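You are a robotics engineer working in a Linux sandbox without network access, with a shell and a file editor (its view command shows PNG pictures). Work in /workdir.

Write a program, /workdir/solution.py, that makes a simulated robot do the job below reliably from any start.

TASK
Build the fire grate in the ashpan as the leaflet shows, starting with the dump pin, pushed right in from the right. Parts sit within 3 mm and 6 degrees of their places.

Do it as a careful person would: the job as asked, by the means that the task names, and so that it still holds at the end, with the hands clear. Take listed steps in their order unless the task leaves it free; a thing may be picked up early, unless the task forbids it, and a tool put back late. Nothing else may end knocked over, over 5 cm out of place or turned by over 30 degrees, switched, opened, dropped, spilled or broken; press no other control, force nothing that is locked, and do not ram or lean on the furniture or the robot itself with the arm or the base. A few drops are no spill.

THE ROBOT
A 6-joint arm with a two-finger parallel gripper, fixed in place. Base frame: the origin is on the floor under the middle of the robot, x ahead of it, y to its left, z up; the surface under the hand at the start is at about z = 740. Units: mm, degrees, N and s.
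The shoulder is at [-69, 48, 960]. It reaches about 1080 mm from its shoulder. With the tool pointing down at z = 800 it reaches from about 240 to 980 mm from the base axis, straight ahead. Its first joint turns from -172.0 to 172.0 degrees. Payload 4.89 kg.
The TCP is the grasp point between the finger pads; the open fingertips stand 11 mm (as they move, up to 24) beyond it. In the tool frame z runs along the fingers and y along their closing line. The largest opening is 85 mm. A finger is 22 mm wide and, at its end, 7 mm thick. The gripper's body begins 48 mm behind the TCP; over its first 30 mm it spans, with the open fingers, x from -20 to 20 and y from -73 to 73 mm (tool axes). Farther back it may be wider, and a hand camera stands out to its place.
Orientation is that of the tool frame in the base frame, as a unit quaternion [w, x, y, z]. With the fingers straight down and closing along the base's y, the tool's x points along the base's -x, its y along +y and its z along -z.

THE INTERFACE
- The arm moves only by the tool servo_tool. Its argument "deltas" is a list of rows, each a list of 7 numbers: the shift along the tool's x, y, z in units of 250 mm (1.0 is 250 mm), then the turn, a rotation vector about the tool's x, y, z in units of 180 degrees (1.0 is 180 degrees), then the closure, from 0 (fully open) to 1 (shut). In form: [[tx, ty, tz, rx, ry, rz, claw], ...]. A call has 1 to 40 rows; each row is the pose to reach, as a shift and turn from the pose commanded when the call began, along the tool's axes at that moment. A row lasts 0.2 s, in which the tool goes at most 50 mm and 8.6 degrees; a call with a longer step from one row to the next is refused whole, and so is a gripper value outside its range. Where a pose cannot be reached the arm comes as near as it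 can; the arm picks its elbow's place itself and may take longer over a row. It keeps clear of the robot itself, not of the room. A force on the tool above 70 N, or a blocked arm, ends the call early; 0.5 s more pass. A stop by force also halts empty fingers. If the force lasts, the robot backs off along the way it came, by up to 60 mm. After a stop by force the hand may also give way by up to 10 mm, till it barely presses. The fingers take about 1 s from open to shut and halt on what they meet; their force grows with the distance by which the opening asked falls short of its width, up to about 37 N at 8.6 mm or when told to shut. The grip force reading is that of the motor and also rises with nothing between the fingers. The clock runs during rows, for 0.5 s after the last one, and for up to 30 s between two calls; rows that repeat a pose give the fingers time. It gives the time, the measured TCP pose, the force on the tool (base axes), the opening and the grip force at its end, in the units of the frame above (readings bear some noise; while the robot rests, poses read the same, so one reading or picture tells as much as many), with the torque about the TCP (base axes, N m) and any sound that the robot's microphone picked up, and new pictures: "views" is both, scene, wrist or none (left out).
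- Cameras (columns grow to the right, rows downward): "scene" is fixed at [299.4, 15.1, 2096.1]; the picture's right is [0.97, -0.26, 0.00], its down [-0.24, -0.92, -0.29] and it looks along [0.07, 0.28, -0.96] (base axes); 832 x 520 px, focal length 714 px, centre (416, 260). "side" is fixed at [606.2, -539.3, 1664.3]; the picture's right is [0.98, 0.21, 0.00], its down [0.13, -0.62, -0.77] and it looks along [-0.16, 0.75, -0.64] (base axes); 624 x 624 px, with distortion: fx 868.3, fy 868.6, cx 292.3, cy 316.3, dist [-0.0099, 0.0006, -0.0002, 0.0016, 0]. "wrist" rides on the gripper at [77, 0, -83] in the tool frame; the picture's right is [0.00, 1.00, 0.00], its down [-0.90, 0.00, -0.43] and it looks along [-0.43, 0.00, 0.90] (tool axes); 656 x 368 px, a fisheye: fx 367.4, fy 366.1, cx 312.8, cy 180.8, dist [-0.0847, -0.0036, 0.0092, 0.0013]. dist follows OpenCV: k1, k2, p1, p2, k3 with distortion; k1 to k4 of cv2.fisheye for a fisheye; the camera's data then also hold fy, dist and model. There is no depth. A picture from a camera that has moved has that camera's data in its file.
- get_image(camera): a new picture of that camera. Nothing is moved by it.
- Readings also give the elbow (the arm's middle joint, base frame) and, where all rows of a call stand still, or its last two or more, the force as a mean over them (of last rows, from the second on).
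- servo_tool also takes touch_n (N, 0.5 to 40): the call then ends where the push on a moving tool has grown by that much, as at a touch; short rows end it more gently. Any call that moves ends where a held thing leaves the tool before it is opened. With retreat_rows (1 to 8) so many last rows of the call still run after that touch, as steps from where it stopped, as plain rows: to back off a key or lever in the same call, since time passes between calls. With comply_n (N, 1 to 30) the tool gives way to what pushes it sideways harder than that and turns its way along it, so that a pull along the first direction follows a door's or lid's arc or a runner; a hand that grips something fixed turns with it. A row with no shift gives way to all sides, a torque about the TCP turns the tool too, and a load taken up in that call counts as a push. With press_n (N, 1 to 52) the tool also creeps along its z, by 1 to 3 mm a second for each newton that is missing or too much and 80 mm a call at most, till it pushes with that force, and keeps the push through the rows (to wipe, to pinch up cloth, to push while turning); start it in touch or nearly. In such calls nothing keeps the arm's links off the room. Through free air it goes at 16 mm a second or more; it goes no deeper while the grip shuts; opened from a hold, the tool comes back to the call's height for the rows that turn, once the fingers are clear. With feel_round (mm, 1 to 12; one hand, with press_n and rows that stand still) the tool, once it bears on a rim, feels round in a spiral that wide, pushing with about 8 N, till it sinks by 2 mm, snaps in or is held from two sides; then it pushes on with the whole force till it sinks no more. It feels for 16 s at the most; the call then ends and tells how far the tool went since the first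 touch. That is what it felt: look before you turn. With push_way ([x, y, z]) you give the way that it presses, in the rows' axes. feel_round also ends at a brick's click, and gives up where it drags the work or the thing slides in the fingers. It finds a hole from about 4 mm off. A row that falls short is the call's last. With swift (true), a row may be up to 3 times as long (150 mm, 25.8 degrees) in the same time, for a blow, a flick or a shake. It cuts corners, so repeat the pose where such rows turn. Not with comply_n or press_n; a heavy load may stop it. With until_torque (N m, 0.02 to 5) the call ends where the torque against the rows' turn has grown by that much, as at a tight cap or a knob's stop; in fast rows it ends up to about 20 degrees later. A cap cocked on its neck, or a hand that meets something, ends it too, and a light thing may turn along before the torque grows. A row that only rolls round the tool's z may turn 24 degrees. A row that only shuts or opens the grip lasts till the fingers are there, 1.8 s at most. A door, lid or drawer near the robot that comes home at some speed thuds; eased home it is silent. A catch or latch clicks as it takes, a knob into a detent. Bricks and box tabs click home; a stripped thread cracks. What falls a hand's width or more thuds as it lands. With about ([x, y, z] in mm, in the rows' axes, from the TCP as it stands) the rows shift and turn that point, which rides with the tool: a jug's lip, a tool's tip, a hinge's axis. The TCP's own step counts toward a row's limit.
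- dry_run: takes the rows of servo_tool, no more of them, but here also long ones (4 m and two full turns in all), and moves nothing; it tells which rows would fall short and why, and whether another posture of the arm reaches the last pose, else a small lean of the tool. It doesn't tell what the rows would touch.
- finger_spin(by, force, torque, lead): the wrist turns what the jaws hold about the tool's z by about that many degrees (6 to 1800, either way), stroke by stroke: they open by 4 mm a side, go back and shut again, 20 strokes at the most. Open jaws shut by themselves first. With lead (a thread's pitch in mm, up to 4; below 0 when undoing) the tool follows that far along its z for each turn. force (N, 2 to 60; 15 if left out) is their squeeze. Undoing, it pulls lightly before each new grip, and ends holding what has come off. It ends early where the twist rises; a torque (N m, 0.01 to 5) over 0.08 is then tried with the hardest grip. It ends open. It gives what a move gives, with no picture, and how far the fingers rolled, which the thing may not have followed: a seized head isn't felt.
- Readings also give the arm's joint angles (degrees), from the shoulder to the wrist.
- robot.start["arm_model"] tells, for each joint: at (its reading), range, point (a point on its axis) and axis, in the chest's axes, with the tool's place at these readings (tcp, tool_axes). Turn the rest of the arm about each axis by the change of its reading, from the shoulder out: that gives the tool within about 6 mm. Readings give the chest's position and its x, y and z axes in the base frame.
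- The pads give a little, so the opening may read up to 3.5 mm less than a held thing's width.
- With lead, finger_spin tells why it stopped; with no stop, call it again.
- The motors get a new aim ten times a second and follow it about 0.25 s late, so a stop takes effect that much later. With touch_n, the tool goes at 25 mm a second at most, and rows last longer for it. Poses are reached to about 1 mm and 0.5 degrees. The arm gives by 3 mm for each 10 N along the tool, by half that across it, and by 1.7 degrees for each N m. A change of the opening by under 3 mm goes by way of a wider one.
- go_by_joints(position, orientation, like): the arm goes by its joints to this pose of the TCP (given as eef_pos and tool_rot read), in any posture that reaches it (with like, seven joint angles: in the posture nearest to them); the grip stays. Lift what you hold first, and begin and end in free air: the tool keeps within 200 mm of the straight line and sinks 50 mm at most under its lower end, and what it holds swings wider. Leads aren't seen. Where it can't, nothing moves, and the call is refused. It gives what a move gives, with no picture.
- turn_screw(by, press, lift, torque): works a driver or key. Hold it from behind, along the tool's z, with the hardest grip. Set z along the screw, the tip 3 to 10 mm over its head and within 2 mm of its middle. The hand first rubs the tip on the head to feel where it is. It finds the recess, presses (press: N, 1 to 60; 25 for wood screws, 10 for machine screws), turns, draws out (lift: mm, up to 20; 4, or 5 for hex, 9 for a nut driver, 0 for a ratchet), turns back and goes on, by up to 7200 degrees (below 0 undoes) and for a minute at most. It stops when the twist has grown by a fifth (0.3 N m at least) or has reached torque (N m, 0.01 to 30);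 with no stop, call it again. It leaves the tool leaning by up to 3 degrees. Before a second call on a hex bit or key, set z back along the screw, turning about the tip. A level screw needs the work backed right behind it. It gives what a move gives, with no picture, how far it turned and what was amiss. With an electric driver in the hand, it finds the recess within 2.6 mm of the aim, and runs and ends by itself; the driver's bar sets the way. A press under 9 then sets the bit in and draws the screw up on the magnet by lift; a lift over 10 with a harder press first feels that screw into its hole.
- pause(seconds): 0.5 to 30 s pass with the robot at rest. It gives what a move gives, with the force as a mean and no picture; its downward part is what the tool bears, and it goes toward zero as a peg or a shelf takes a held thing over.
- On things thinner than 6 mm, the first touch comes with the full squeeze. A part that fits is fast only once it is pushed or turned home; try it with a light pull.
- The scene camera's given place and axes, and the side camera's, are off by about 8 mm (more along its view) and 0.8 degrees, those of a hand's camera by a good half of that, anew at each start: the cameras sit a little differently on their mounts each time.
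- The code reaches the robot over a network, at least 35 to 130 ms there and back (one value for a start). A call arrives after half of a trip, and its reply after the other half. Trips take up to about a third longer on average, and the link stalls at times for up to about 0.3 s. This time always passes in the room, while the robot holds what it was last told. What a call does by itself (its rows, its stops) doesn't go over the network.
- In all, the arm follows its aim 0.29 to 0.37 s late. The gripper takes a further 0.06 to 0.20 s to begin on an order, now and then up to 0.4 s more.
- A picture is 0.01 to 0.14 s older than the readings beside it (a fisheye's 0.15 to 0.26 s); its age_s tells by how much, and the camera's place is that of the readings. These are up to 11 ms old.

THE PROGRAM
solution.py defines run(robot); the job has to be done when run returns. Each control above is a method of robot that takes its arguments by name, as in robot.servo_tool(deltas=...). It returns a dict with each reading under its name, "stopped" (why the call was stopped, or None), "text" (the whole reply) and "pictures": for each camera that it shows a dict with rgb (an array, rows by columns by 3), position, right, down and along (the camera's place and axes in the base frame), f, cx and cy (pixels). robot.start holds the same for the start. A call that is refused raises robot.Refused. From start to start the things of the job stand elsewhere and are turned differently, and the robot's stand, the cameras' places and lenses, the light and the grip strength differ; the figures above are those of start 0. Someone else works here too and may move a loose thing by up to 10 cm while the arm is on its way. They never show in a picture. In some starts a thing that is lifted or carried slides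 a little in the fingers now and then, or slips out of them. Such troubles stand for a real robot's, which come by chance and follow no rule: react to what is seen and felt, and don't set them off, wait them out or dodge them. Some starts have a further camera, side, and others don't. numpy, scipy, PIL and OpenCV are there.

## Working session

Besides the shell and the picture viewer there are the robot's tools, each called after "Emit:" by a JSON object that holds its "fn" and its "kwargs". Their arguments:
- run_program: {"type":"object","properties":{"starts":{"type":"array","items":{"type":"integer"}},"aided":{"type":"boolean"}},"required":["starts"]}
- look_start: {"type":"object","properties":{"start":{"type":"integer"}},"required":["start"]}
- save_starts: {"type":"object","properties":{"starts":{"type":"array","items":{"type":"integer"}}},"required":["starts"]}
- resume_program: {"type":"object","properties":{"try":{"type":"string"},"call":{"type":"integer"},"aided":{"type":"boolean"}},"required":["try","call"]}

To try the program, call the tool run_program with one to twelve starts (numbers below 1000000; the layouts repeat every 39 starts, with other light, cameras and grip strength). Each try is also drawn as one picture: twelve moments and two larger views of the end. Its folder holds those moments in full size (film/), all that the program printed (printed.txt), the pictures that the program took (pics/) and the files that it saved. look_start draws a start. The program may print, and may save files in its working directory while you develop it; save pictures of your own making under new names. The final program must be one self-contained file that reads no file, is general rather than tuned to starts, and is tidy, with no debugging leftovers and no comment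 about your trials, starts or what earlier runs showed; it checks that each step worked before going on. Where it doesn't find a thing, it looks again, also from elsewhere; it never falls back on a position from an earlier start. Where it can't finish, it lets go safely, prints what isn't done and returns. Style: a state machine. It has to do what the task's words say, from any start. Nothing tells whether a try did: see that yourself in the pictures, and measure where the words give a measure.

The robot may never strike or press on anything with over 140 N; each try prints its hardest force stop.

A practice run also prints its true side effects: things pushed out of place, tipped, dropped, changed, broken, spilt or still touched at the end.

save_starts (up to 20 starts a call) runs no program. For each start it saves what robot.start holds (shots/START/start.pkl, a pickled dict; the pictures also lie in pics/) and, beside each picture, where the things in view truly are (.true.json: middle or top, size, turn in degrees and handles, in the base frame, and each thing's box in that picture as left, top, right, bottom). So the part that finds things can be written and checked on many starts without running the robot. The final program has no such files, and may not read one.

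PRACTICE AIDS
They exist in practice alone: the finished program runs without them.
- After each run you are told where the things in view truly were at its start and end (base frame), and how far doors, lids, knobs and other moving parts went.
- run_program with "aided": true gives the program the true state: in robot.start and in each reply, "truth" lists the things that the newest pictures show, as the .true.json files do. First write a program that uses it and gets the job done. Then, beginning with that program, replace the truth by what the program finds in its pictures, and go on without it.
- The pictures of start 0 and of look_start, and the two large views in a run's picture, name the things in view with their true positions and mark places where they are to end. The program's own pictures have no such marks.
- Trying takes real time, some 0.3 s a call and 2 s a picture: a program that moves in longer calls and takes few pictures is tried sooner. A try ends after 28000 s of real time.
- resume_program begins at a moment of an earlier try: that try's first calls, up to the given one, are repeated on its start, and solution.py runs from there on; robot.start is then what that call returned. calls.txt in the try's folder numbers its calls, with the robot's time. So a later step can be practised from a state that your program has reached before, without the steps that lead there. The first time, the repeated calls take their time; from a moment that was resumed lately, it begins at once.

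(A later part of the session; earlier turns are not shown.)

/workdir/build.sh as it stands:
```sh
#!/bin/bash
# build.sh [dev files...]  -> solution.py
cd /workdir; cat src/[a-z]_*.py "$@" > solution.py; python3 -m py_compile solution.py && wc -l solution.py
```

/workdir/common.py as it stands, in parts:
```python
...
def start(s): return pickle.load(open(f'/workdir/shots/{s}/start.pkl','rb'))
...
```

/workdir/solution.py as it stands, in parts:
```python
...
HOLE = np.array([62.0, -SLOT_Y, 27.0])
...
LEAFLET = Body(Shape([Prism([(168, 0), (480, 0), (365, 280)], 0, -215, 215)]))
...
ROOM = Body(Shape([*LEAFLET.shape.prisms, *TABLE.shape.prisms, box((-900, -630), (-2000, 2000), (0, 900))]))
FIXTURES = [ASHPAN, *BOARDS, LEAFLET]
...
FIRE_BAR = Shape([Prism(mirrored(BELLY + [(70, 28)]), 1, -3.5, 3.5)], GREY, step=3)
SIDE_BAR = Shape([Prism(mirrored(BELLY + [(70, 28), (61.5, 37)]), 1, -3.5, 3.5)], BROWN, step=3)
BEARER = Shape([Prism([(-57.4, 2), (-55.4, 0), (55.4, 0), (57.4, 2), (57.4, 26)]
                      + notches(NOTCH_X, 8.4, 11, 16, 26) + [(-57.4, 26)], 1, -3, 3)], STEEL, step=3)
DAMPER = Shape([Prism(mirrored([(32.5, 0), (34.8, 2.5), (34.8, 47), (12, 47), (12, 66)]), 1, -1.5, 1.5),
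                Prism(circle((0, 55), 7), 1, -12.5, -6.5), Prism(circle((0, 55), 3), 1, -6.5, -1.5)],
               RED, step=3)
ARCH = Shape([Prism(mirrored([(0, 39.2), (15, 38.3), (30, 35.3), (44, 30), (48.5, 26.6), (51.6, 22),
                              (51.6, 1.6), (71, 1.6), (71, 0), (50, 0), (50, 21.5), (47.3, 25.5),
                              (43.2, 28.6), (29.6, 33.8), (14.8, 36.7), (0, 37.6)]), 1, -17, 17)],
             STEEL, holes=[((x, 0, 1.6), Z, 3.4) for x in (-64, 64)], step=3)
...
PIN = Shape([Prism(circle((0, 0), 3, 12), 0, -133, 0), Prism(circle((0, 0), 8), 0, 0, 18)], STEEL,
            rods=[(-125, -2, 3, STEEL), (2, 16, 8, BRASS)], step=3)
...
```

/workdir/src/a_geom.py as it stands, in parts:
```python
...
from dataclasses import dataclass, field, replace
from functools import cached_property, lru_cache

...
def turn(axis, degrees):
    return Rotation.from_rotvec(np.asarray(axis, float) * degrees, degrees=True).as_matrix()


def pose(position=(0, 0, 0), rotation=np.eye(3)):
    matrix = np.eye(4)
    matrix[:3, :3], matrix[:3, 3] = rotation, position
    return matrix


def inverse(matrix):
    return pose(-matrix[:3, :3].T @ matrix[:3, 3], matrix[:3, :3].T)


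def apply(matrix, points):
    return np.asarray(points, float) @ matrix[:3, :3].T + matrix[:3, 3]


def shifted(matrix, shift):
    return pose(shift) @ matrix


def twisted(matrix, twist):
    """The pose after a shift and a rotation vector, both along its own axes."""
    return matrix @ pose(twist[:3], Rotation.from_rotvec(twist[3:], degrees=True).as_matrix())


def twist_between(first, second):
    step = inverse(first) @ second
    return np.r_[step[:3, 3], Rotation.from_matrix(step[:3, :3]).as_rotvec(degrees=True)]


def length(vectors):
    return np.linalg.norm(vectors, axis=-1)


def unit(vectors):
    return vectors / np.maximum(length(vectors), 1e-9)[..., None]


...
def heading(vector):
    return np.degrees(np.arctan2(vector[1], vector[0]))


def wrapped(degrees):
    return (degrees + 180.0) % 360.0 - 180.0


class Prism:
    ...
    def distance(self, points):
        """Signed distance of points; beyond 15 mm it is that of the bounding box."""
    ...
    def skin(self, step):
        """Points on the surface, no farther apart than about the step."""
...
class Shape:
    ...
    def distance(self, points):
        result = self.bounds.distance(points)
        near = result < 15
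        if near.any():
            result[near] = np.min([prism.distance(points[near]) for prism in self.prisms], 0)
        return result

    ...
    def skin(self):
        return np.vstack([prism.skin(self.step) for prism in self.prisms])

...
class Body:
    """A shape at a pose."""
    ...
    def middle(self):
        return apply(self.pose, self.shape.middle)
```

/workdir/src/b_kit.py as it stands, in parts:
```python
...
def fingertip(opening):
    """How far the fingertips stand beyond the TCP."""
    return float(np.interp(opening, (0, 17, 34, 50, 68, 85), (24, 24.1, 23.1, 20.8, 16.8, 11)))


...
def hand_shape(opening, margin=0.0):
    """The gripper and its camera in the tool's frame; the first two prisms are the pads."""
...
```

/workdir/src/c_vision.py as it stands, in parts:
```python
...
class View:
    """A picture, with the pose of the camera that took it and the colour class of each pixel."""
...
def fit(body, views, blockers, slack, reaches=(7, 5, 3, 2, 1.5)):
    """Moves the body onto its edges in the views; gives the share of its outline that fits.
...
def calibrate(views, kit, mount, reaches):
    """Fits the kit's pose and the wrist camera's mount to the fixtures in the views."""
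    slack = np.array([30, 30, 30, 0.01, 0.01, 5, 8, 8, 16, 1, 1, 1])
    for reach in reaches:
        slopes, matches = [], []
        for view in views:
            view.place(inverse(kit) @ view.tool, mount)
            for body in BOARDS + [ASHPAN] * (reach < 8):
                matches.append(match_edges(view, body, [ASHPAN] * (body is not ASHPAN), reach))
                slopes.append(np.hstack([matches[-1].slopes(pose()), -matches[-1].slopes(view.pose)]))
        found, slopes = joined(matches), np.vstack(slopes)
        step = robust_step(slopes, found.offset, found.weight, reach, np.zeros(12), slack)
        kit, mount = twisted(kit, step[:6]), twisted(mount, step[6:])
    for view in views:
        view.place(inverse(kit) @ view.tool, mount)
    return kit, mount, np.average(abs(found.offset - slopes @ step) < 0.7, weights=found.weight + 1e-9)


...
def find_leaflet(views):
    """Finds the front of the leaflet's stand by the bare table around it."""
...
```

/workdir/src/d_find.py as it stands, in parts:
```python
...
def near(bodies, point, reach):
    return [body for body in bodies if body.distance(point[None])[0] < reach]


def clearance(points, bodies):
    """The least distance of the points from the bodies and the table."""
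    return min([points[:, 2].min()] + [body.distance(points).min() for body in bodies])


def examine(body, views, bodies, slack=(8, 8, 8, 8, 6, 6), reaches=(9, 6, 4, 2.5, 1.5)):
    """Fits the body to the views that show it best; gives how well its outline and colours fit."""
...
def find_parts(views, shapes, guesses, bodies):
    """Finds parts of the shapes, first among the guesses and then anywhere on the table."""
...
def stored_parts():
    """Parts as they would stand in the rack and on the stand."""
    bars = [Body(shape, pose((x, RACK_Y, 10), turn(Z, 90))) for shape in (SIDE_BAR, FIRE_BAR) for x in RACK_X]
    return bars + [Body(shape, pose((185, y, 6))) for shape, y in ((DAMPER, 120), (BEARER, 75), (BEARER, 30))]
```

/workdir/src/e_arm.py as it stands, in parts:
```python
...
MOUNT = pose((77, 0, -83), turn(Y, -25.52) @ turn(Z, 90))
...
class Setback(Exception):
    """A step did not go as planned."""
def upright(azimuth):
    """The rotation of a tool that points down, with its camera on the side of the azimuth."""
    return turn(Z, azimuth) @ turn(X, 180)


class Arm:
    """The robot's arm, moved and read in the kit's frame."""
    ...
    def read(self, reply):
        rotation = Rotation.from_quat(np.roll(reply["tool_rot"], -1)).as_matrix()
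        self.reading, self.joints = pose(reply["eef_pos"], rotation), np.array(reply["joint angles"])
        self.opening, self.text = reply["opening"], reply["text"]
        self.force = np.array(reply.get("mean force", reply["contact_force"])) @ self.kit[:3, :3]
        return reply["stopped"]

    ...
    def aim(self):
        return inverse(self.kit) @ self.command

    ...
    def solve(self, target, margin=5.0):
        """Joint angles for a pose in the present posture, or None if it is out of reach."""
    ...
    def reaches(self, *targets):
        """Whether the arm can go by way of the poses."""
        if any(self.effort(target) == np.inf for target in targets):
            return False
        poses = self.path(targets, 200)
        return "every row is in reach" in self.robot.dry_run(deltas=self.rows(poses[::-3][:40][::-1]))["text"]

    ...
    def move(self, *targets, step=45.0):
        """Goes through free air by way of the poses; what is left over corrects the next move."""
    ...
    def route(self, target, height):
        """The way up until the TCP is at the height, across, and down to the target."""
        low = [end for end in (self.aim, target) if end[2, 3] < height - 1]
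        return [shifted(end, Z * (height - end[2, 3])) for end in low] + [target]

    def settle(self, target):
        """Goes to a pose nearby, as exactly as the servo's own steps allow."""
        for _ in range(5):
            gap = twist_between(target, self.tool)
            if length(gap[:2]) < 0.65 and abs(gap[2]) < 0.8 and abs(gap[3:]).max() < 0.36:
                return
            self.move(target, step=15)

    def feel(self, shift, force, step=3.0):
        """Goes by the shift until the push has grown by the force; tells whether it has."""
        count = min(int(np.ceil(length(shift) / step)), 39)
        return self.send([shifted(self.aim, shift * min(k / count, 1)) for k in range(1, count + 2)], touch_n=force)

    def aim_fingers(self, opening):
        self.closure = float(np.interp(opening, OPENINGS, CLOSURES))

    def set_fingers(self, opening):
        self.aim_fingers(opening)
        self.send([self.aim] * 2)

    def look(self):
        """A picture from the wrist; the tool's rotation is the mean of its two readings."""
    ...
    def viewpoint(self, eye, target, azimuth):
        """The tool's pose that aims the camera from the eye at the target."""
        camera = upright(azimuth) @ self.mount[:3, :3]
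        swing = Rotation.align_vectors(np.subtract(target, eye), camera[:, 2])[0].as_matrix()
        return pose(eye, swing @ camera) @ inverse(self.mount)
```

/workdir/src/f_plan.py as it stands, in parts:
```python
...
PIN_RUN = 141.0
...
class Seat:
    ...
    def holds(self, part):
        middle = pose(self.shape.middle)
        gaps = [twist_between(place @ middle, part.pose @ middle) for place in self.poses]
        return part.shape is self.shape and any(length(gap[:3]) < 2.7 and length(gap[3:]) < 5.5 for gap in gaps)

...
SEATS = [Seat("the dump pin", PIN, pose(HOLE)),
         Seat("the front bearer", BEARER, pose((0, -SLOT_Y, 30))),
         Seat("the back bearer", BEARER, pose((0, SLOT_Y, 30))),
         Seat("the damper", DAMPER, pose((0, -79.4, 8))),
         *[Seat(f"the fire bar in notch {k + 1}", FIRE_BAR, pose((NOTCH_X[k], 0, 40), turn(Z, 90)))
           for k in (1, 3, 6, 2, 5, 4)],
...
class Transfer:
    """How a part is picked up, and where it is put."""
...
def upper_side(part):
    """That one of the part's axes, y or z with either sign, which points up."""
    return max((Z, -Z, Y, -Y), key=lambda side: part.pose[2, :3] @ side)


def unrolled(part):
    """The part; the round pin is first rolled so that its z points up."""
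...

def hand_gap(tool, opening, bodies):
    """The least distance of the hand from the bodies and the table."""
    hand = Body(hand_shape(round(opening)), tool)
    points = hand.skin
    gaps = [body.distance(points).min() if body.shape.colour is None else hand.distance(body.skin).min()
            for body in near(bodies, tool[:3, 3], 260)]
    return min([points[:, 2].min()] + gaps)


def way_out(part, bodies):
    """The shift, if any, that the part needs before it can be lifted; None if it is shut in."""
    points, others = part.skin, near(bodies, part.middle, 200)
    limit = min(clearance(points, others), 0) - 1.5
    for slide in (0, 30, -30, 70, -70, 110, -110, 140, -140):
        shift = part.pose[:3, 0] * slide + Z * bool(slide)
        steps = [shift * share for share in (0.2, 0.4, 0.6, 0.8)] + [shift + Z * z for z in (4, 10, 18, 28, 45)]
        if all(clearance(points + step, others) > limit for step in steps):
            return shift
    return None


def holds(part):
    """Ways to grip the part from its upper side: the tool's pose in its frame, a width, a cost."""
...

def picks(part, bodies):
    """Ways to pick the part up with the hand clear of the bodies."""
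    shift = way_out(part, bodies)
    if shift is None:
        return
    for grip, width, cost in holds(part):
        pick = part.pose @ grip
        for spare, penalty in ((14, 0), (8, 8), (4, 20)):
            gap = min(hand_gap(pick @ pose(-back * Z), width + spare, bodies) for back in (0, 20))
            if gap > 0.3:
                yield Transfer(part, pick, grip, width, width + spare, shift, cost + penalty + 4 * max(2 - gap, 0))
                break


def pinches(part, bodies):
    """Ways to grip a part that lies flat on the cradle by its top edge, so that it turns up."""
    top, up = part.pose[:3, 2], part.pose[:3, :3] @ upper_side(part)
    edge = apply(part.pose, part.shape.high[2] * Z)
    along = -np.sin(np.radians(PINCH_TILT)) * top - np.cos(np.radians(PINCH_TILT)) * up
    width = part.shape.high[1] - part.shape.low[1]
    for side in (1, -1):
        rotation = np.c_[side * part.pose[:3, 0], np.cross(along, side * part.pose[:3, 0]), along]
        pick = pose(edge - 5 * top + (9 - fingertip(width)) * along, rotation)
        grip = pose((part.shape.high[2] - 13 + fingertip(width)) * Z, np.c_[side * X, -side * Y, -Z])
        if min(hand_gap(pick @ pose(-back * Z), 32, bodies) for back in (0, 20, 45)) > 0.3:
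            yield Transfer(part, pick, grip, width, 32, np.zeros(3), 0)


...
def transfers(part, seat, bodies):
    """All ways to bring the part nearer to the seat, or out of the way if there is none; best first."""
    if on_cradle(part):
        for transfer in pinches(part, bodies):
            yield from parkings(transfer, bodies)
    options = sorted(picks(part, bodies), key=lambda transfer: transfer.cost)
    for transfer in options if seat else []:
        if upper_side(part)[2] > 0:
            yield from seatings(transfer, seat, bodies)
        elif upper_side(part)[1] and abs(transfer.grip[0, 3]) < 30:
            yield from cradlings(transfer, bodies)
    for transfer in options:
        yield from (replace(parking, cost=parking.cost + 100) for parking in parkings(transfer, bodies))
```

```bash
cd /workdir; python3 - <<'E'
p='/workdir/src/f_plan.py';s=open(p).read()
old=s[s.index("def picks("):s.index("def pinches(")]
new='''def picks(part, bodies):
    """Ways to pick the part up with the hand clear of the bodies, the cheapest first."""
    shift, waiting = way_out(part, bodies), []
    for grip, width, cost in sorted(holds(part), key=lambda hold: hold[2]) if shift is not None else []:
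        pick = part.pose @ grip
        for spare, penalty in ((14, 0), (8, 8), (4, 20)):
            gap = hand_gap(pick, width + spare, bodies)
            if gap > 0.3 and hand_gap(pick @ pose(-20 * Z), width + spare, bodies) > 0.3:
                total = cost + penalty + 4 * max(2 - gap, 0) * bool(upper_side(part)[2])
                waiting.append(Transfer(part, pick, grip, width, width + spare, shift, total))
                break
        waiting.sort(key=lambda transfer: transfer.cost)
        while waiting and waiting[0].cost <= cost:
            yield waiting.pop(0)
    yield from waiting


'''
s=s.replace(old,new)
s=s.replace('''    options = sorted(picks(part, bodies), key=lambda transfer: transfer.cost)
    for transfer in options if seat else []:''','''    options, spare_options = itertools.tee(picks(part, bodies))
    for transfer in options if seat else []:''').replace('''    for transfer in options:
        yield from (replace(parking''','''    for transfer in spare_options:
        yield from (replace(parking''')
old=s[s.index("def hand_gap("):s.index("def way_out(")]
new='''def hand_gap(tool, opening, bodies):
    """The least distance of the hand from the bodies and the table."""
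    hand = Body(hand_shape(round(opening)), tool)
    points, low = hand.skin, near(bodies, tool[:3, 3], 110)
    skins = np.vstack([body.skin for body in low if body.shape.colour] + [-100 * Z])
    return min(clearance(points, [body for body in bodies if not body.shape.colour]), hand.distance(skins).min())


'''
s=s.replace(old,new);open(p,'w').write(s)
E
cat > src/g_job.py <<'E'
# ----------------------------------------------------------------------------------- the job

TABLE_HEIGHT = 740.0
# Views of the whole work: where the camera is, what it looks at, and its side of the hand.
OVERVIEW = (-50, -200, 430), (-50, -40, 0), 270
SURVEY = [((-130, 110, 230), (0, 10, 30), 140), ((-260, 110, 320), (-210, 60, 0), 180),
          ((-450, 90, 320), (-420, 40, 0), 180), ((-470, -150, 320), (-440, -110, 0), 180),
          ((-310, -160, 320), (-250, -120, 0), 180), ((-150, -100, 200), (0, -20, 30), 250),
          ((-130, -260, 320), (-130, -190, 0), 270), ((0, -60, 230), (0, 0, 30), 270),
          ((130, -260, 320), (130, -190, 0), 270), ((330, -130, 320), (270, -100, 0), 0),
          ((290, 90, 320), (240, 50, 0), 0), ((130, 110, 230), (0, 10, 30), 40)]
SETBACKS = 16


class State(Enum):
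    FIND_KIT = auto()
    SURVEY = auto()
    CHOOSE = auto()
    LOCATE = auto()
    GRASP = auto()
    CARRY = auto()
    INSERT = auto()
    SET_DOWN = auto()
    CHECK = auto()
    RECOVER = auto()
    FINISH = auto()
    DONE = auto()


class Job:
    """The state machine; each state is a method of the same name that gives the next state."""

    def __init__(self, robot):
        self.robot, self.arm = robot, Arm(robot)
        self.calibrated, self.setbacks, self.surveys = False, 0, 0
        self.loose, self.seated, self.confirmed = [], {}, False
        self.part = self.seat = self.transfer = None
        self.grip = None

    def run(self):
        state = State.FIND_KIT
        while state is not State.DONE:
            try:
                state = getattr(self, state.name.lower())()
            except (Setback, self.robot.Refused) as trouble:
                self.setbacks += 1
                print(f"{state.name}: {trouble}")
                state = State.RECOVER if self.setbacks < SETBACKS else State.FINISH

    # What is known of the table.

    def others(self, part=None):
        return FIXTURES + [body for body in self.loose + list(self.seated.values()) if body is not part]

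    def safe_height(self, tool):
        """The TCP's height at which the hand, and what it holds, passes over everything."""
        top = max([70] + [body.skin[:, 2].max() for body in self.others(self.part) if body.shape.colour])
        lowest = Body(hand_shape(round(self.arm.opening)), tool).skin[:, 2].min()
        if self.grip is not None:
            lowest = min(lowest, Body(self.part.shape, tool @ inverse(self.grip)).skin[:, 2].min())
        return top + 12 + tool[2, 3] - lowest

    def travel(self, target):
        height = max(self.safe_height(self.arm.aim), self.safe_height(target))
        self.arm.move(*self.arm.route(target, height))

    def observe(self, eye, target, azimuths):
        """A view from the eye, or from as near to it as the arm can go."""
        base = apply(inverse(self.arm.kit), self.arm.chest[:3, 3])
        for pull, swing in itertools.product(range(0, 200, 30), (0, 20, -20)):
            place = eye + pull * unit((base - eye) * (1, 1, 0))
            goals = [self.arm.viewpoint(place, target, azimuth + swing) for azimuth in azimuths]
            for goal in sorted(goals, key=self.arm.effort):
                if hand_gap(goal, 85, [LEAFLET, ROOM]) > 20 and self.arm.reaches(goal):
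                    self.arm.aim_fingers(85, after=2)
                    self.travel(goal)
                    return [self.arm.look()]
        return []

    def inspect(self, part, starts=(0,), slack=(5, 4, 3, 4, 3, 3), reaches=(9, 6, 4, 2.5, 1.5)):
        """Looks at the part from both sides; gives it as it is seen, and how well it fits."""
        azimuth = heading(part.pose[:, 0])
        sides = [part.middle + 205 * Z + k * turn(Z, azimuth) @ (0, 75, 0) for k in (-1, 1)]
        views = []
        for eye in sorted(sides, key=lambda eye: length(eye - self.arm.aim[:3, 3])):
            views += self.observe(np.minimum(eye, (900, 170, 900)), part.middle, (azimuth, azimuth + 180))
        guesses = [Body(part.shape, part.pose @ pose((slide, 0, 0))) for slide in starts]
        merits = [examine(guess, views, self.others(part), slack, reaches) for guess in guesses]
        return unrolled(guesses[int(np.argmax(merits))]), max(merits)

    def plan(self, part, seat, check=True):
        """The best transfer of the part that the arm can do, or None."""
        best = None
        for transfer in transfers(part, seat, self.others(part)):
            if best and transfer.cost > best[1].cost + 3:
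                break
            place = transfer.goal @ transfer.grip
            ends = [transfer.approach, transfer.pick, shifted(place, 60 * Z), place]
            joints = self.arm.solve(transfer.pick)
            effort = self.arm.effort(transfer.pick) + 2 * self.arm.effort(place, joints) + 10 * transfer.cost
            if effort < (best[0] if best else np.inf) and (not check or self.arm.reaches(*ends)):
                best = effort, transfer
        return best and best[1]

    # The states.

    def find_kit(self):
        """Finds the kit with the fixed cameras, then more closely with the wrist's."""
        for swing in (0, 25, -50, 75):
            if swing:
                turned = pose(rotation=turn(Z, swing)) @ self.arm.aim
                self.arm.move(shifted(turned, Z * max(1100 - turned[2, 3], 0)))
            for camera in self.robot.start["pictures"]:
                view = View(self.robot.get_image(camera=camera)["pictures"][camera])
                kit, score = find_kit(view, TABLE_HEIGHT * Z, 1300, 7, np.arange(-180, 180, 4))
                if score > 0.5:
                    self.arm.kit = kit
                    return State.SURVEY
        print("The kit was not found.")
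        return State.FINISH

    def calibrate(self, views):
        kit, mount, merit = calibrate(views, self.arm.kit, MOUNT, (20, 12, 7, 4, 2.5, 1.5, 1.5))
        if merit < 0.45:
            raise Setback("the ashpan and the boards do not fit the pictures")
        self.arm.kit, self.arm.mount, self.calibrated = kit, mount, True

    def survey(self):
        """Looks over the whole table and finds all parts, loose or seated."""
        self.surveys += 1
        views = self.observe(*OVERVIEW[:2], OVERVIEW[2:])
        if views and not self.calibrated:
            self.arm.table_tint = views[0].table_tint
            step, score = find_kit(views[0], np.zeros(3), 420, 3, np.arange(-6, 7, 1.5))
            self.arm.kit = self.arm.kit @ step if score > 0.45 else self.arm.kit
        nudge = turn(Z, 137 * self.surveys) @ (25, 0, 0) * (self.surveys > 1)
        for eye, target, azimuth in SURVEY:
            views += self.observe(eye + nudge, target, [azimuth])
        if not self.calibrated:
            self.calibrate(views)
        place, score = find_leaflet(views)
        LEAFLET.pose = place if score > 0.6 else LEAFLET.pose
        guesses = list(self.seated.values()) + self.loose + stored_parts()
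        parts = [unrolled(part) for part in find_parts(views, [seat.shape for seat in SEATS], guesses, FIXTURES)]
        self.seated = {seat: part for seat in SEATS for part in parts if seat.holds(part)}
        self.loose = [part for part in parts if part not in self.seated.values()]
        self.confirmed = True
        return State.CHOOSE

    def choose(self):
        """Takes the next step of the leaflet, but first clears away what lies in its way."""
        seat = next((seat for seat in SEATS if seat not in self.seated), None)
        if seat is None:
            return State.FINISH
        obstacles = seat.obstacles(self.loose)
        self.seat = None if obstacles else seat
        parts = obstacles or [part for part in self.loose if part.shape is seat.shape]
        if not parts:
            raise Setback(f"no part was found for {seat.name}")
        options = [self.plan(part, self.seat, check=False) for part in parts]
        options = [transfer for transfer in options if transfer]
        if not options:
            raise Setback(f"no part can be gripped for {seat.name}")
        self.part = min(options, key=lambda transfer: transfer.cost).part
        return State.LOCATE

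    def locate(self):
        seen, merit = self.inspect(self.part, starts=(0, -8, 8))
        if merit < 0.5:
            raise Setback("the part is no longer where it was")
        self.part.pose = seen.pose
        self.transfer = self.plan(self.part, self.seat)
        if not self.transfer:
            raise Setback("the part cannot be gripped")
        return State.GRASP

    def grasp(self):
        arm, transfer = self.arm, self.transfer
        arm.aim_fingers(transfer.opening)
        self.travel(transfer.approach)
        arm.settle(transfer.approach)
        if arm.feel(transfer.pick[:3, 3] - arm.aim[:3, 3], 6) and length(arm.tool[:3, 3] - transfer.pick[:3, 3]) > 2:
            raise Setback("the fingers met something")
        arm.settle(transfer.pick)
        self.confirmed, slip = False, twist_between(transfer.pick, arm.tool)
        arm.set_fingers(0)
        if not -4 < arm.opening - transfer.width < 2:
            raise Setback("the fingers did not close on the part")
        self.grip = twisted(transfer.grip, slip * (1, 0, 1, 0, 1, 0))
        arm.feel(Z * 1.5, 25)
        if transfer.way_out.any() and arm.feel(transfer.way_out, 15):
            raise Setback("the part is caught")
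        if arm.feel(Z * 25, 15):
            raise Setback("the part is caught")
        return State.CARRY

    def carry(self):
        """Brings the part over its goal and looks how it sits in the fingers."""
        arm, transfer = self.arm, self.transfer
        goal = shifted(transfer.goal, PIN_RUN * X * (transfer.seat is SEATS[0]))
        tool = goal @ self.grip
        self.travel(shifted(tool, Z * (self.safe_height(tool) - tool[2, 3])))
        self.feel_grip()
        held = Body(self.part.shape, arm.tool @ inverse(self.grip))
        self.merit = fit(held, [arm.look()], [], (6, 0.01, 0.01, 0.01, 0.01, 0.01), (14, 8, 4, 2.5, 1.5))
        self.grip = inverse(held.pose) @ arm.tool
        return State.INSERT if transfer.seat else State.SET_DOWN

    def feel_grip(self):
        if not -4 < self.arm.opening - self.transfer.width < 2:
            raise Setback("the part has slipped out of the fingers")

    def held_pose(self):
        return self.arm.tool @ inverse(self.grip)

    def insert(self):
        transfer = self.transfer
        if transfer.part.shape is PIN:
            self.thread_pin()
        else:
            self.lower_into_seat()
        self.part.pose = transfer.goal
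        return State.CHECK

    def lower_into_seat(self):
        arm, transfer = self.arm, self.transfer
        entry = {BEARER: 31, DAMPER: 53, ARCH: 16}.get(self.part.shape, 18)
        for side, along in ((0, 0), (1.2, 0), (-1.2, 0), (0, 2), (0, -2), (2.4, 0), (-2.4, 0)):
            above = shifted(transfer.goal @ pose((along, side, 0)), entry * Z) @ self.grip
            arm.move(above, step=20)
            arm.settle(above)
            arm.feel(-Z * (entry - transfer.drop + 1.5), 12)
            self.feel_grip()
            height = self.held_pose()[2, 3] - transfer.goal[2, 3]
            if height < transfer.drop + 2:
                return self.let_go()
            arm.move(shifted(arm.aim, Z * (entry - height)), step=15)
        raise Setback("the part does not go into its seat")

    def thread_pin(self):
        arm = self.arm
        for side, up in ((0, 0), (0, 1.5), (0, -1.5), (1.5, 0), (-1.5, 0), (0, 3), (0, -3)):
            before = pose(HOLE + (PIN_RUN - 3, side, up)) @ self.grip
            arm.move(before, step=20)
            arm.settle(before)
            if not arm.feel(-22 * X, 6):
                break
            arm.move(shifted(arm.aim, 8 * X), step=15)
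        else:
            raise Setback("the pin does not find the first hole")
        arm.feel(X * (HOLE[0] + 4 - self.held_pose()[0, 3]), 10)
        if self.held_pose()[0, 3] > HOLE[0] + 7:
            raise Setback("the pin does not find the second hole")
        self.let_go()
        self.push_pin()

    def push_pin(self):
        """Pushes the pin's head home with the shut fingers."""
        arm = self.arm
        behind = pose(HOLE + (18 + 11 + 16, 0, fingertip(0) - 6), upright(180))
        arm.aim_fingers(0)
        self.travel(behind)
        arm.feel(-19 * X, 10)
        self.pushed = arm.tool[0, 3] - HOLE[0] - 29
        arm.move(shifted(arm.aim, 8 * X), shifted(arm.aim, 8 * X + 50 * Z), step=20)

    def set_down(self):
        arm, transfer = self.arm, self.transfer
        above = shifted(transfer.goal, 10 * Z) @ self.grip
        arm.move(above, step=25)
        arm.settle(above)
        arm.feel(-16 * Z, 6)
        self.feel_grip()
        self.let_go()
        self.part.pose = transfer.goal
        return State.CHECK

    def let_go(self):
        """Takes the push off, opens a little and draws the fingers back."""
        arm = self.arm
        if arm.force[2] > 4:
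            arm.move(shifted(arm.aim, 0.15 * arm.force[2] * Z))
        arm.set_fingers(self.transfer.width + 6)
        self.grip = None
        arm.move(arm.aim @ pose(-30 * Z), step=15)

    def check(self):
        """Looks whether the part has stayed where it was put."""
        seat = self.transfer.seat
        if not seat:
            self.part.pose = self.transfer.goal
            return State.CHOOSE
        seen, merit = self.inspect(self.part, slack=(2,) * 6, reaches=(4, 2.5, 1.5))
        if merit < LIKELY or not seat.holds(seen):
            raise Setback(f"{seat.name} is not in its place")
        self.loose.remove(self.part)
        self.seated[seat] = self.part
        return State.CHOOSE

    def recover(self):
        arm = self.arm
        arm.set_fingers(min(arm.opening + 8, 85))
        self.grip = None
        arm.move(shifted(arm.aim, Z * max(130 - arm.aim[2, 3], 1)), step=20)
        return State.SURVEY

    def finish(self):
        self.recover()
        for seat in SEATS:
            if seat not in self.seated:
                print(f"Not done: {seat.name} is not in its place.")
        return State.DONE


def run(robot):
    Job(robot).run()
E
python3 - <<'E'
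p='/workdir/src/a_geom.py';s=open(p).read()
s=s.replace("from functools","from enum import Enum, auto\nfrom functools");open(p,'w').write(s)
p='/workdir/src/g_job.py';s=open(p).read()
s=s.replace("self.arm.aim_fingers(85, after=2)","self.arm.aim_fingers(85)");open(p,'w').write(s)
p='/workdir/src/c_vision.py';s=open(p).read()
s=s.replace("slack = np.array([30, 30, 30, 0.01, 0.01, 5, 8, 8, 16, 1, 1, 1])","slack = np.array([30, 30, 0.001, 0.001, 0.001, 5, 8, 8, 16, 1, 1, 1])");open(p,'w').write(s)
E
export OMP_NUM_THREADS=1 OPENBLAS_NUM_THREADS=1; timeout 500 python3 -u t_plan.py 0 1 22 35; python3 sv.py
```

```text
0 2s 0 0 bar [ -64. -111.    3.] c38 [170. -88.  26.]; rer [185.  75.  19.] c23 
1 2s 0 0 bar [-83. -52.  14.] c38 ; rer [185.  74.  19.] c21 
22 4s 0 0 bar [-11.  84.  22.] c89 ; rer [185.  75.  19.] c30 
35 2s 1 1 bar [-91.  18.  14.] c23 ; rer [186.  76.  19.] c30 
0 [ 0.01  0.04 -0.   -0.  ] [-0.88  1.88 12.62 -0.22  0.27  0.01] q 0.63 t 1.0 res [0.06 0.04 0.06] 0.16
1 [ 0.01 -0.47 -0.    0.07] [ 1.35  1.87 -0.8  -0.02 -0.08  0.2 ] q 0.72 t 1.0 res [0.04 0.04 0.05] 0.12
2 [ 0.33  0.17 -0.    0.04] [ 2.13  0.74 -5.8  -0.28  0.12  0.11] q 0.71 t 1.0 res [0.06 0.04 0.06] 0.14
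3 [ 0.29 -0.65 -0.    0.05] [ 0.86 -1.19 -9.01 -0.12  0.42 -0.07] q 0.72 t 1.0 res [0.04 0.04 0.04] 0.1
4 [-0.19 -0.14  0.    0.01] [ 1.38 -0.98 -5.95 -0.55 -0.25 -0.16] q 0.68 t 1.0 res [0.07 0.04 0.07] 0.16
5 [ 0.92  0.26 -0.    0.02] [ 1.83  0.35  7.48 -0.1   0.17 -0.2 ] q 0.67 t 1.0 res [0.05 0.06 0.11] 0.33
6 [ 0.08 -0.46 -0.    0.04] [ 1.61  2.76  8.25 -0.11 -0.09 -0.14] q 0.74 t 1.0 res [0.03 0.02 0.04] 0.08
7 [ 0.17  0.38 -0.    0.03] [-0.7  -4.78  2.2   0.19  0.41 -0.15] q 0.72 t 1.0 res [0.03 0.03 0.06] 0.16
8 [ 0.83  0.17 -0.    0.05] [-4.74 -0.31 -6.57 -0.14  0.06 -0.09] q 0.71 t 1.0 res [0.05 0.05 0.05] 0.13
9 [ 0.46  0.4  -0.   -0.  ] [ 1.73  0.97 -4.37  0.03 -0.05 -0.08] q 0.69 t 1.0 res [0.05 0.04 0.06] 0.14
10 [ 0.15 -0.06 -0.   -0.03] [-2.45 -1.46 -1.76 -0.27 -0.02 -0.16] q 0.71 t 1.0 res [0.03 0.04 0.05] 0.12
11 [ 0.16  0.03 -0.    0.03] [ 0.65 -4.95  1.07 -0.    0.39 -0.11] q 0.74 t 1.0 res [0.03 0.03 0.07] 0.15
22 [ 0.35  0.47 -0.   -0.03] [ 0.89 -5.09 -2.32 -0.26  0.06  0.82] q 0.74 t 1.0 res [0.04 0.02 0.07] 0.14
28 [ 0.68  0.4  -0.    0.05] [ 3.   -0.68 -1.34 -0.11  0.01  0.03] q 0.66 t 1.0 res [0.04 0.03 0.06] 0.12
35 [ 0.58  0.21  0.   -0.  ] [ -4.58   2.77 -11.19   0.49   0.41   0.5 ] q 0.70 t 1.0 res [0.05 0.05 0.08] 0.18
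```

```bash
cd /workdir; ls runs/009_start1/pics | head -6; cat > dev_trace.py <<'E'


# ---- development tracing (not part of the final program)
import pickle, time, traceback
np.set_printoptions(precision=1, suppress=True, linewidth=200)
DEV = dict(stop=None, log=[], events=[], calls=0, truth=None, clock=0.0)
DEV_NAME = {SIDE_BAR: 'tall side bar', FIRE_BAR: 'grey fire bar', BEARER: 'toothed bearer', DAMPER: 'red damper', PIN: 'dump pin', ARCH: 'steel fire arch'}


def dev_log(*a):
    DEV['log'].append("%d %.0fs " % (DEV['calls'], DEV['clock']) + " ".join(str(x) for x in a))


def dev_pose(p):
    return "%s%s" % (p[:3, 3], Rotation.from_matrix(p[:3, :3]).as_euler('xyz', degrees=True))


class DevRobot:
    def __init__(self, robot):
        self.r, self.start, self.Refused = robot, robot.start, robot.Refused

    def __getattr__(self, name):
        def call(**k):
            reply = getattr(self.r, name)(**k)
            DEV['calls'] += 1
            DEV['clock'] = reply.get('clock', DEV['clock'])
            DEV['truth'] = reply.get('truth', DEV['truth'])
            DEV['reply'] = reply
            return reply
        return call


def dev_truth(job, body):
    if not DEV['truth'] or body is None:
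        return ''
    ts = [(apply(inverse(job.arm.kit), t['centre']), t) for t in DEV['truth'] if t['name'] == DEV_NAME[body.shape]]
    if not ts:
        return 'T none'
    c, t = min(ts, key=lambda e: length(e[0] - body.middle))
    return 'T-est %s yaw %.0f tilt %s' % (c - body.middle, wrapped(2 * (t['yaw'] - heading(job.arm.kit[:, 0]) - heading(body.pose[:, 0]) + 90 * ('bar' in t['name']))) / 2, t['tilt'])


def dev_patch(job):
    arm = job.arm
    send, look, inspect_ = arm.send, arm.look, job.inspect

    def dsend(poses, **o):
        r = send(poses, **o)
        if o or r or DEV.get('state') in ('grasp', 'insert', 'set_down', 'recover'):
            rep = DEV['reply']
            extra = [l for l in arm.text.split('\n') if ':' not in l or l.split(':')[0] not in rep]
            dev_log('   ', 'feel' if o else 'move', len(poses), o or '', 'at', dev_pose(arm.tool), 'err', twist_between(arm.aim, arm.tool), 'F', arm.force,
                    'M', (np.array(rep['moment']) @ arm.kit[:3, :3]).round(2).tolist(), 'op', arm.opening, (str(rep['stopped'])[:60] if r else ''), ' '.join(extra)[:160])
        return r

    def dlook():
        v = look()
        DEV['events'].append(dict(kind='look', call=DEV['calls'], tool=v.tool, opening=v.opening, tint=arm.table_tint, state=DEV.get('state'), truth=DEV['truth']))
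        return v

    def dinspect(part, *a, **k):
        seen, merit = inspect_(part, *a, **k)
        dev_log('  inspect', DEV_NAME[part.shape], 'q %.2f' % merit, dev_pose(seen.pose), 'moved', twist_between(part.pose, seen.pose), dev_truth(job, seen))
        return seen, merit
    arm.send, arm.look, job.inspect = dsend, dlook, dinspect
    for st in State:
        name = st.name.lower()
        if not hasattr(job, name):
            continue

        def wrap(f=getattr(job, name), name=name):
            DEV['state'] = name
            snap = lambda bs: [(DEV_NAME[b.shape], b.pose.copy()) for b in bs]
            DEV['events'].append(dict(kind='state', state=name, call=DEV['calls'], kit=arm.kit, mount=arm.mount, loose=snap(job.loose), seated=snap(job.seated.values()),
                                      leaflet=LEAFLET.pose, part=snap([job.part]) if job.part else None, grip=job.grip))
            before, t = job.grip, time.process_time()
            try:
                out = f()
            except Setback as e:
                dev_log('SETBACK', name, e)
                raise
            info = ''
            if name == 'survey':
                info = 'seated %d loose %d; ' % (len(job.seated), len(job.loose)) + ' '.join('%s%s%s' % (DEV_NAME[b.shape][-3:], b.middle.round().astype(int), '' if upper_side(b)[2] > 0 else upper_side(b)) for b in job.loose)
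            if name == 'choose' and job.part:
                info = '%s <- %s' % (job.seat and job.seat.name, job.part.middle)
            if name == 'locate' and job.transfer:
                tr = job.transfer
                info = 'grip %s w %.1f op %.1f cost %.0f out %s goal %s drop %.1f' % (dev_pose(tr.grip), tr.width, tr.opening, tr.cost, tr.way_out, dev_pose(tr.goal), tr.drop)
            if name == 'carry' and job.grip is not None:
                info = 'q %.2f slide %s %s' % (job.merit, twist_between(inverse(before), inverse(job.grip)), dev_truth(job, Body(job.part.shape, job.held_pose())))
            dev_log(name.upper(), '(%.1f cpu)' % (time.process_time() - t), info)
            if DEV['stop'] and name == 'check' and len(job.seated) >= DEV['stop']:
                return State.DONE
            return out
        setattr(job, name, wrap)


def run(robot):
    job = Job(DevRobot(robot))
    dev_patch(job)
    try:
        job.run()
    except Exception:
        print(traceback.format_exc()[-900:])
    print('seated', len(job.seated), 'setbacks', job.setbacks, 'clock', DEV['clock'])
    open('trace.txt', 'w').write('\n'.join(DEV['log']) + '\n')
    pickle.dump(DEV['events'], open('events.pkl', 'wb'))
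E
cat > v/opt.py <<'E'
DEV['stop']=4
SETBACKS=2
E
./build.sh dev_trace.py v/opt.py
```

```text
000_scene.json
000_scene.png
000_side.json
000_side.png
000_wrist.json
000_wrist.png
1604 solution.py
```

Emit:
{"fn": "run_program", "kwargs": {"starts": [1], "aided": true}}

```text
start 1: the program ran to its end; ended at 282 s after 218 calls; force stops 0; side effects: none; picture: runs/010_start1/film.png
truly, at the start (base frame, mm): tall side bar middle [665.0, 80.0, 768.0], turned -90.0 degrees; grey fire bar middle [621.0, 216.0, 754.0], turned -92.0 degrees; grey fire bar middle [577.0, 188.0, 754.0], turned 92.0 degrees; grey fire bar middle [649.0, -117.0, 754.0], turned 89.0 degrees; grey fire bar middle [553.0, -85.0, 754.0], turned 82.0 degrees; grey fire bar middle [496.0, -316.0, 754.0], turned -132.0 degrees; grey fire bar middle [503.0, -186.0, 754.0], turned -42.0 degrees; tall side bar middle [665.0, -10.0, 768.0], turned -90.0 degrees; toothed bearer middle [730.0, -385.0, 759.0], turned -90.0 degrees; toothed bearer middle [775.0, -385.0, 759.0], turned -90.0 degrees; red damper middle [815.0, -385.0, 779.0], turned -90.0 degrees; dump pin middle [656.0, -460.0, 746.0], turned 100.0 degrees; steel fire arch middle [769.0, 181.0, 760.0], turned -84.0 degrees
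truly, at the end (base frame, mm): tall side bar middle [665.0, 80.0, 768.0], turned -90.0 degrees; grey fire bar middle [621.0, 216.0, 754.0], turned -92.0 degrees; grey fire bar middle [577.0, 188.0, 754.0], turned 92.0 degrees; grey fire bar middle [649.0, -117.0, 754.0], turned 89.0 degrees; grey fire bar middle [553.0, -85.0, 754.0], turned 82.0 degrees; grey fire bar middle [496.0, -316.0, 754.0], turned -132.0 degrees; grey fire bar middle [503.0, -186.0, 754.0], turned -42.0 degrees; tall side bar middle [665.0, -10.0, 768.0], turned -90.0 degrees; toothed bearer middle [730.0, -385.0, 759.0], turned -90.0 degrees; toothed bearer middle [775.0, -385.0, 759.0], turned -90.0 degrees; red damper middle [815.0, -385.0, 779.0], turned -90.0 degrees; dump pin middle [655.0, -206.0, 767.0], turned -90.0 degrees; steel fire arch middle [769.0, 181.0, 760.0], turned -84.0 degrees; fire grate leaflet middle [953.0, -132.0, 873.0], turned -88.0 degrees; brass hanger nut middle [615.0, -550.0, 745.0], turned -90.0 degrees; red clamp block middle [725.0, -575.0, 744.0], turned -97.0 degrees
CHECK: the dump pin is not in its place
CHOOSE: no part was found for the dump pin
Not done: the dump pin is not in its place.
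Not done: the front bearer is not in its place.
Not done: the back bearer is not in its place.
Not done: the damper is not in its place.
Not done: the fire bar in notch 2 is not in its place.
Not done: the fire bar in notch 4 is not in its place.
Not done: the fire bar in notch 7 is not in its place.
Not done: the fire bar in notch 3 is not in its place.
Not done: the fire bar in notch 6 is not in its place.
Not done: the fire bar in notch 5 is not in its place.
Not done: the left side bar is not in its place.
Not done: the right side bar is not in its place.
Not done: the fire arch is not in its place.
seated 0 setbacks 2 clock 281.9
```

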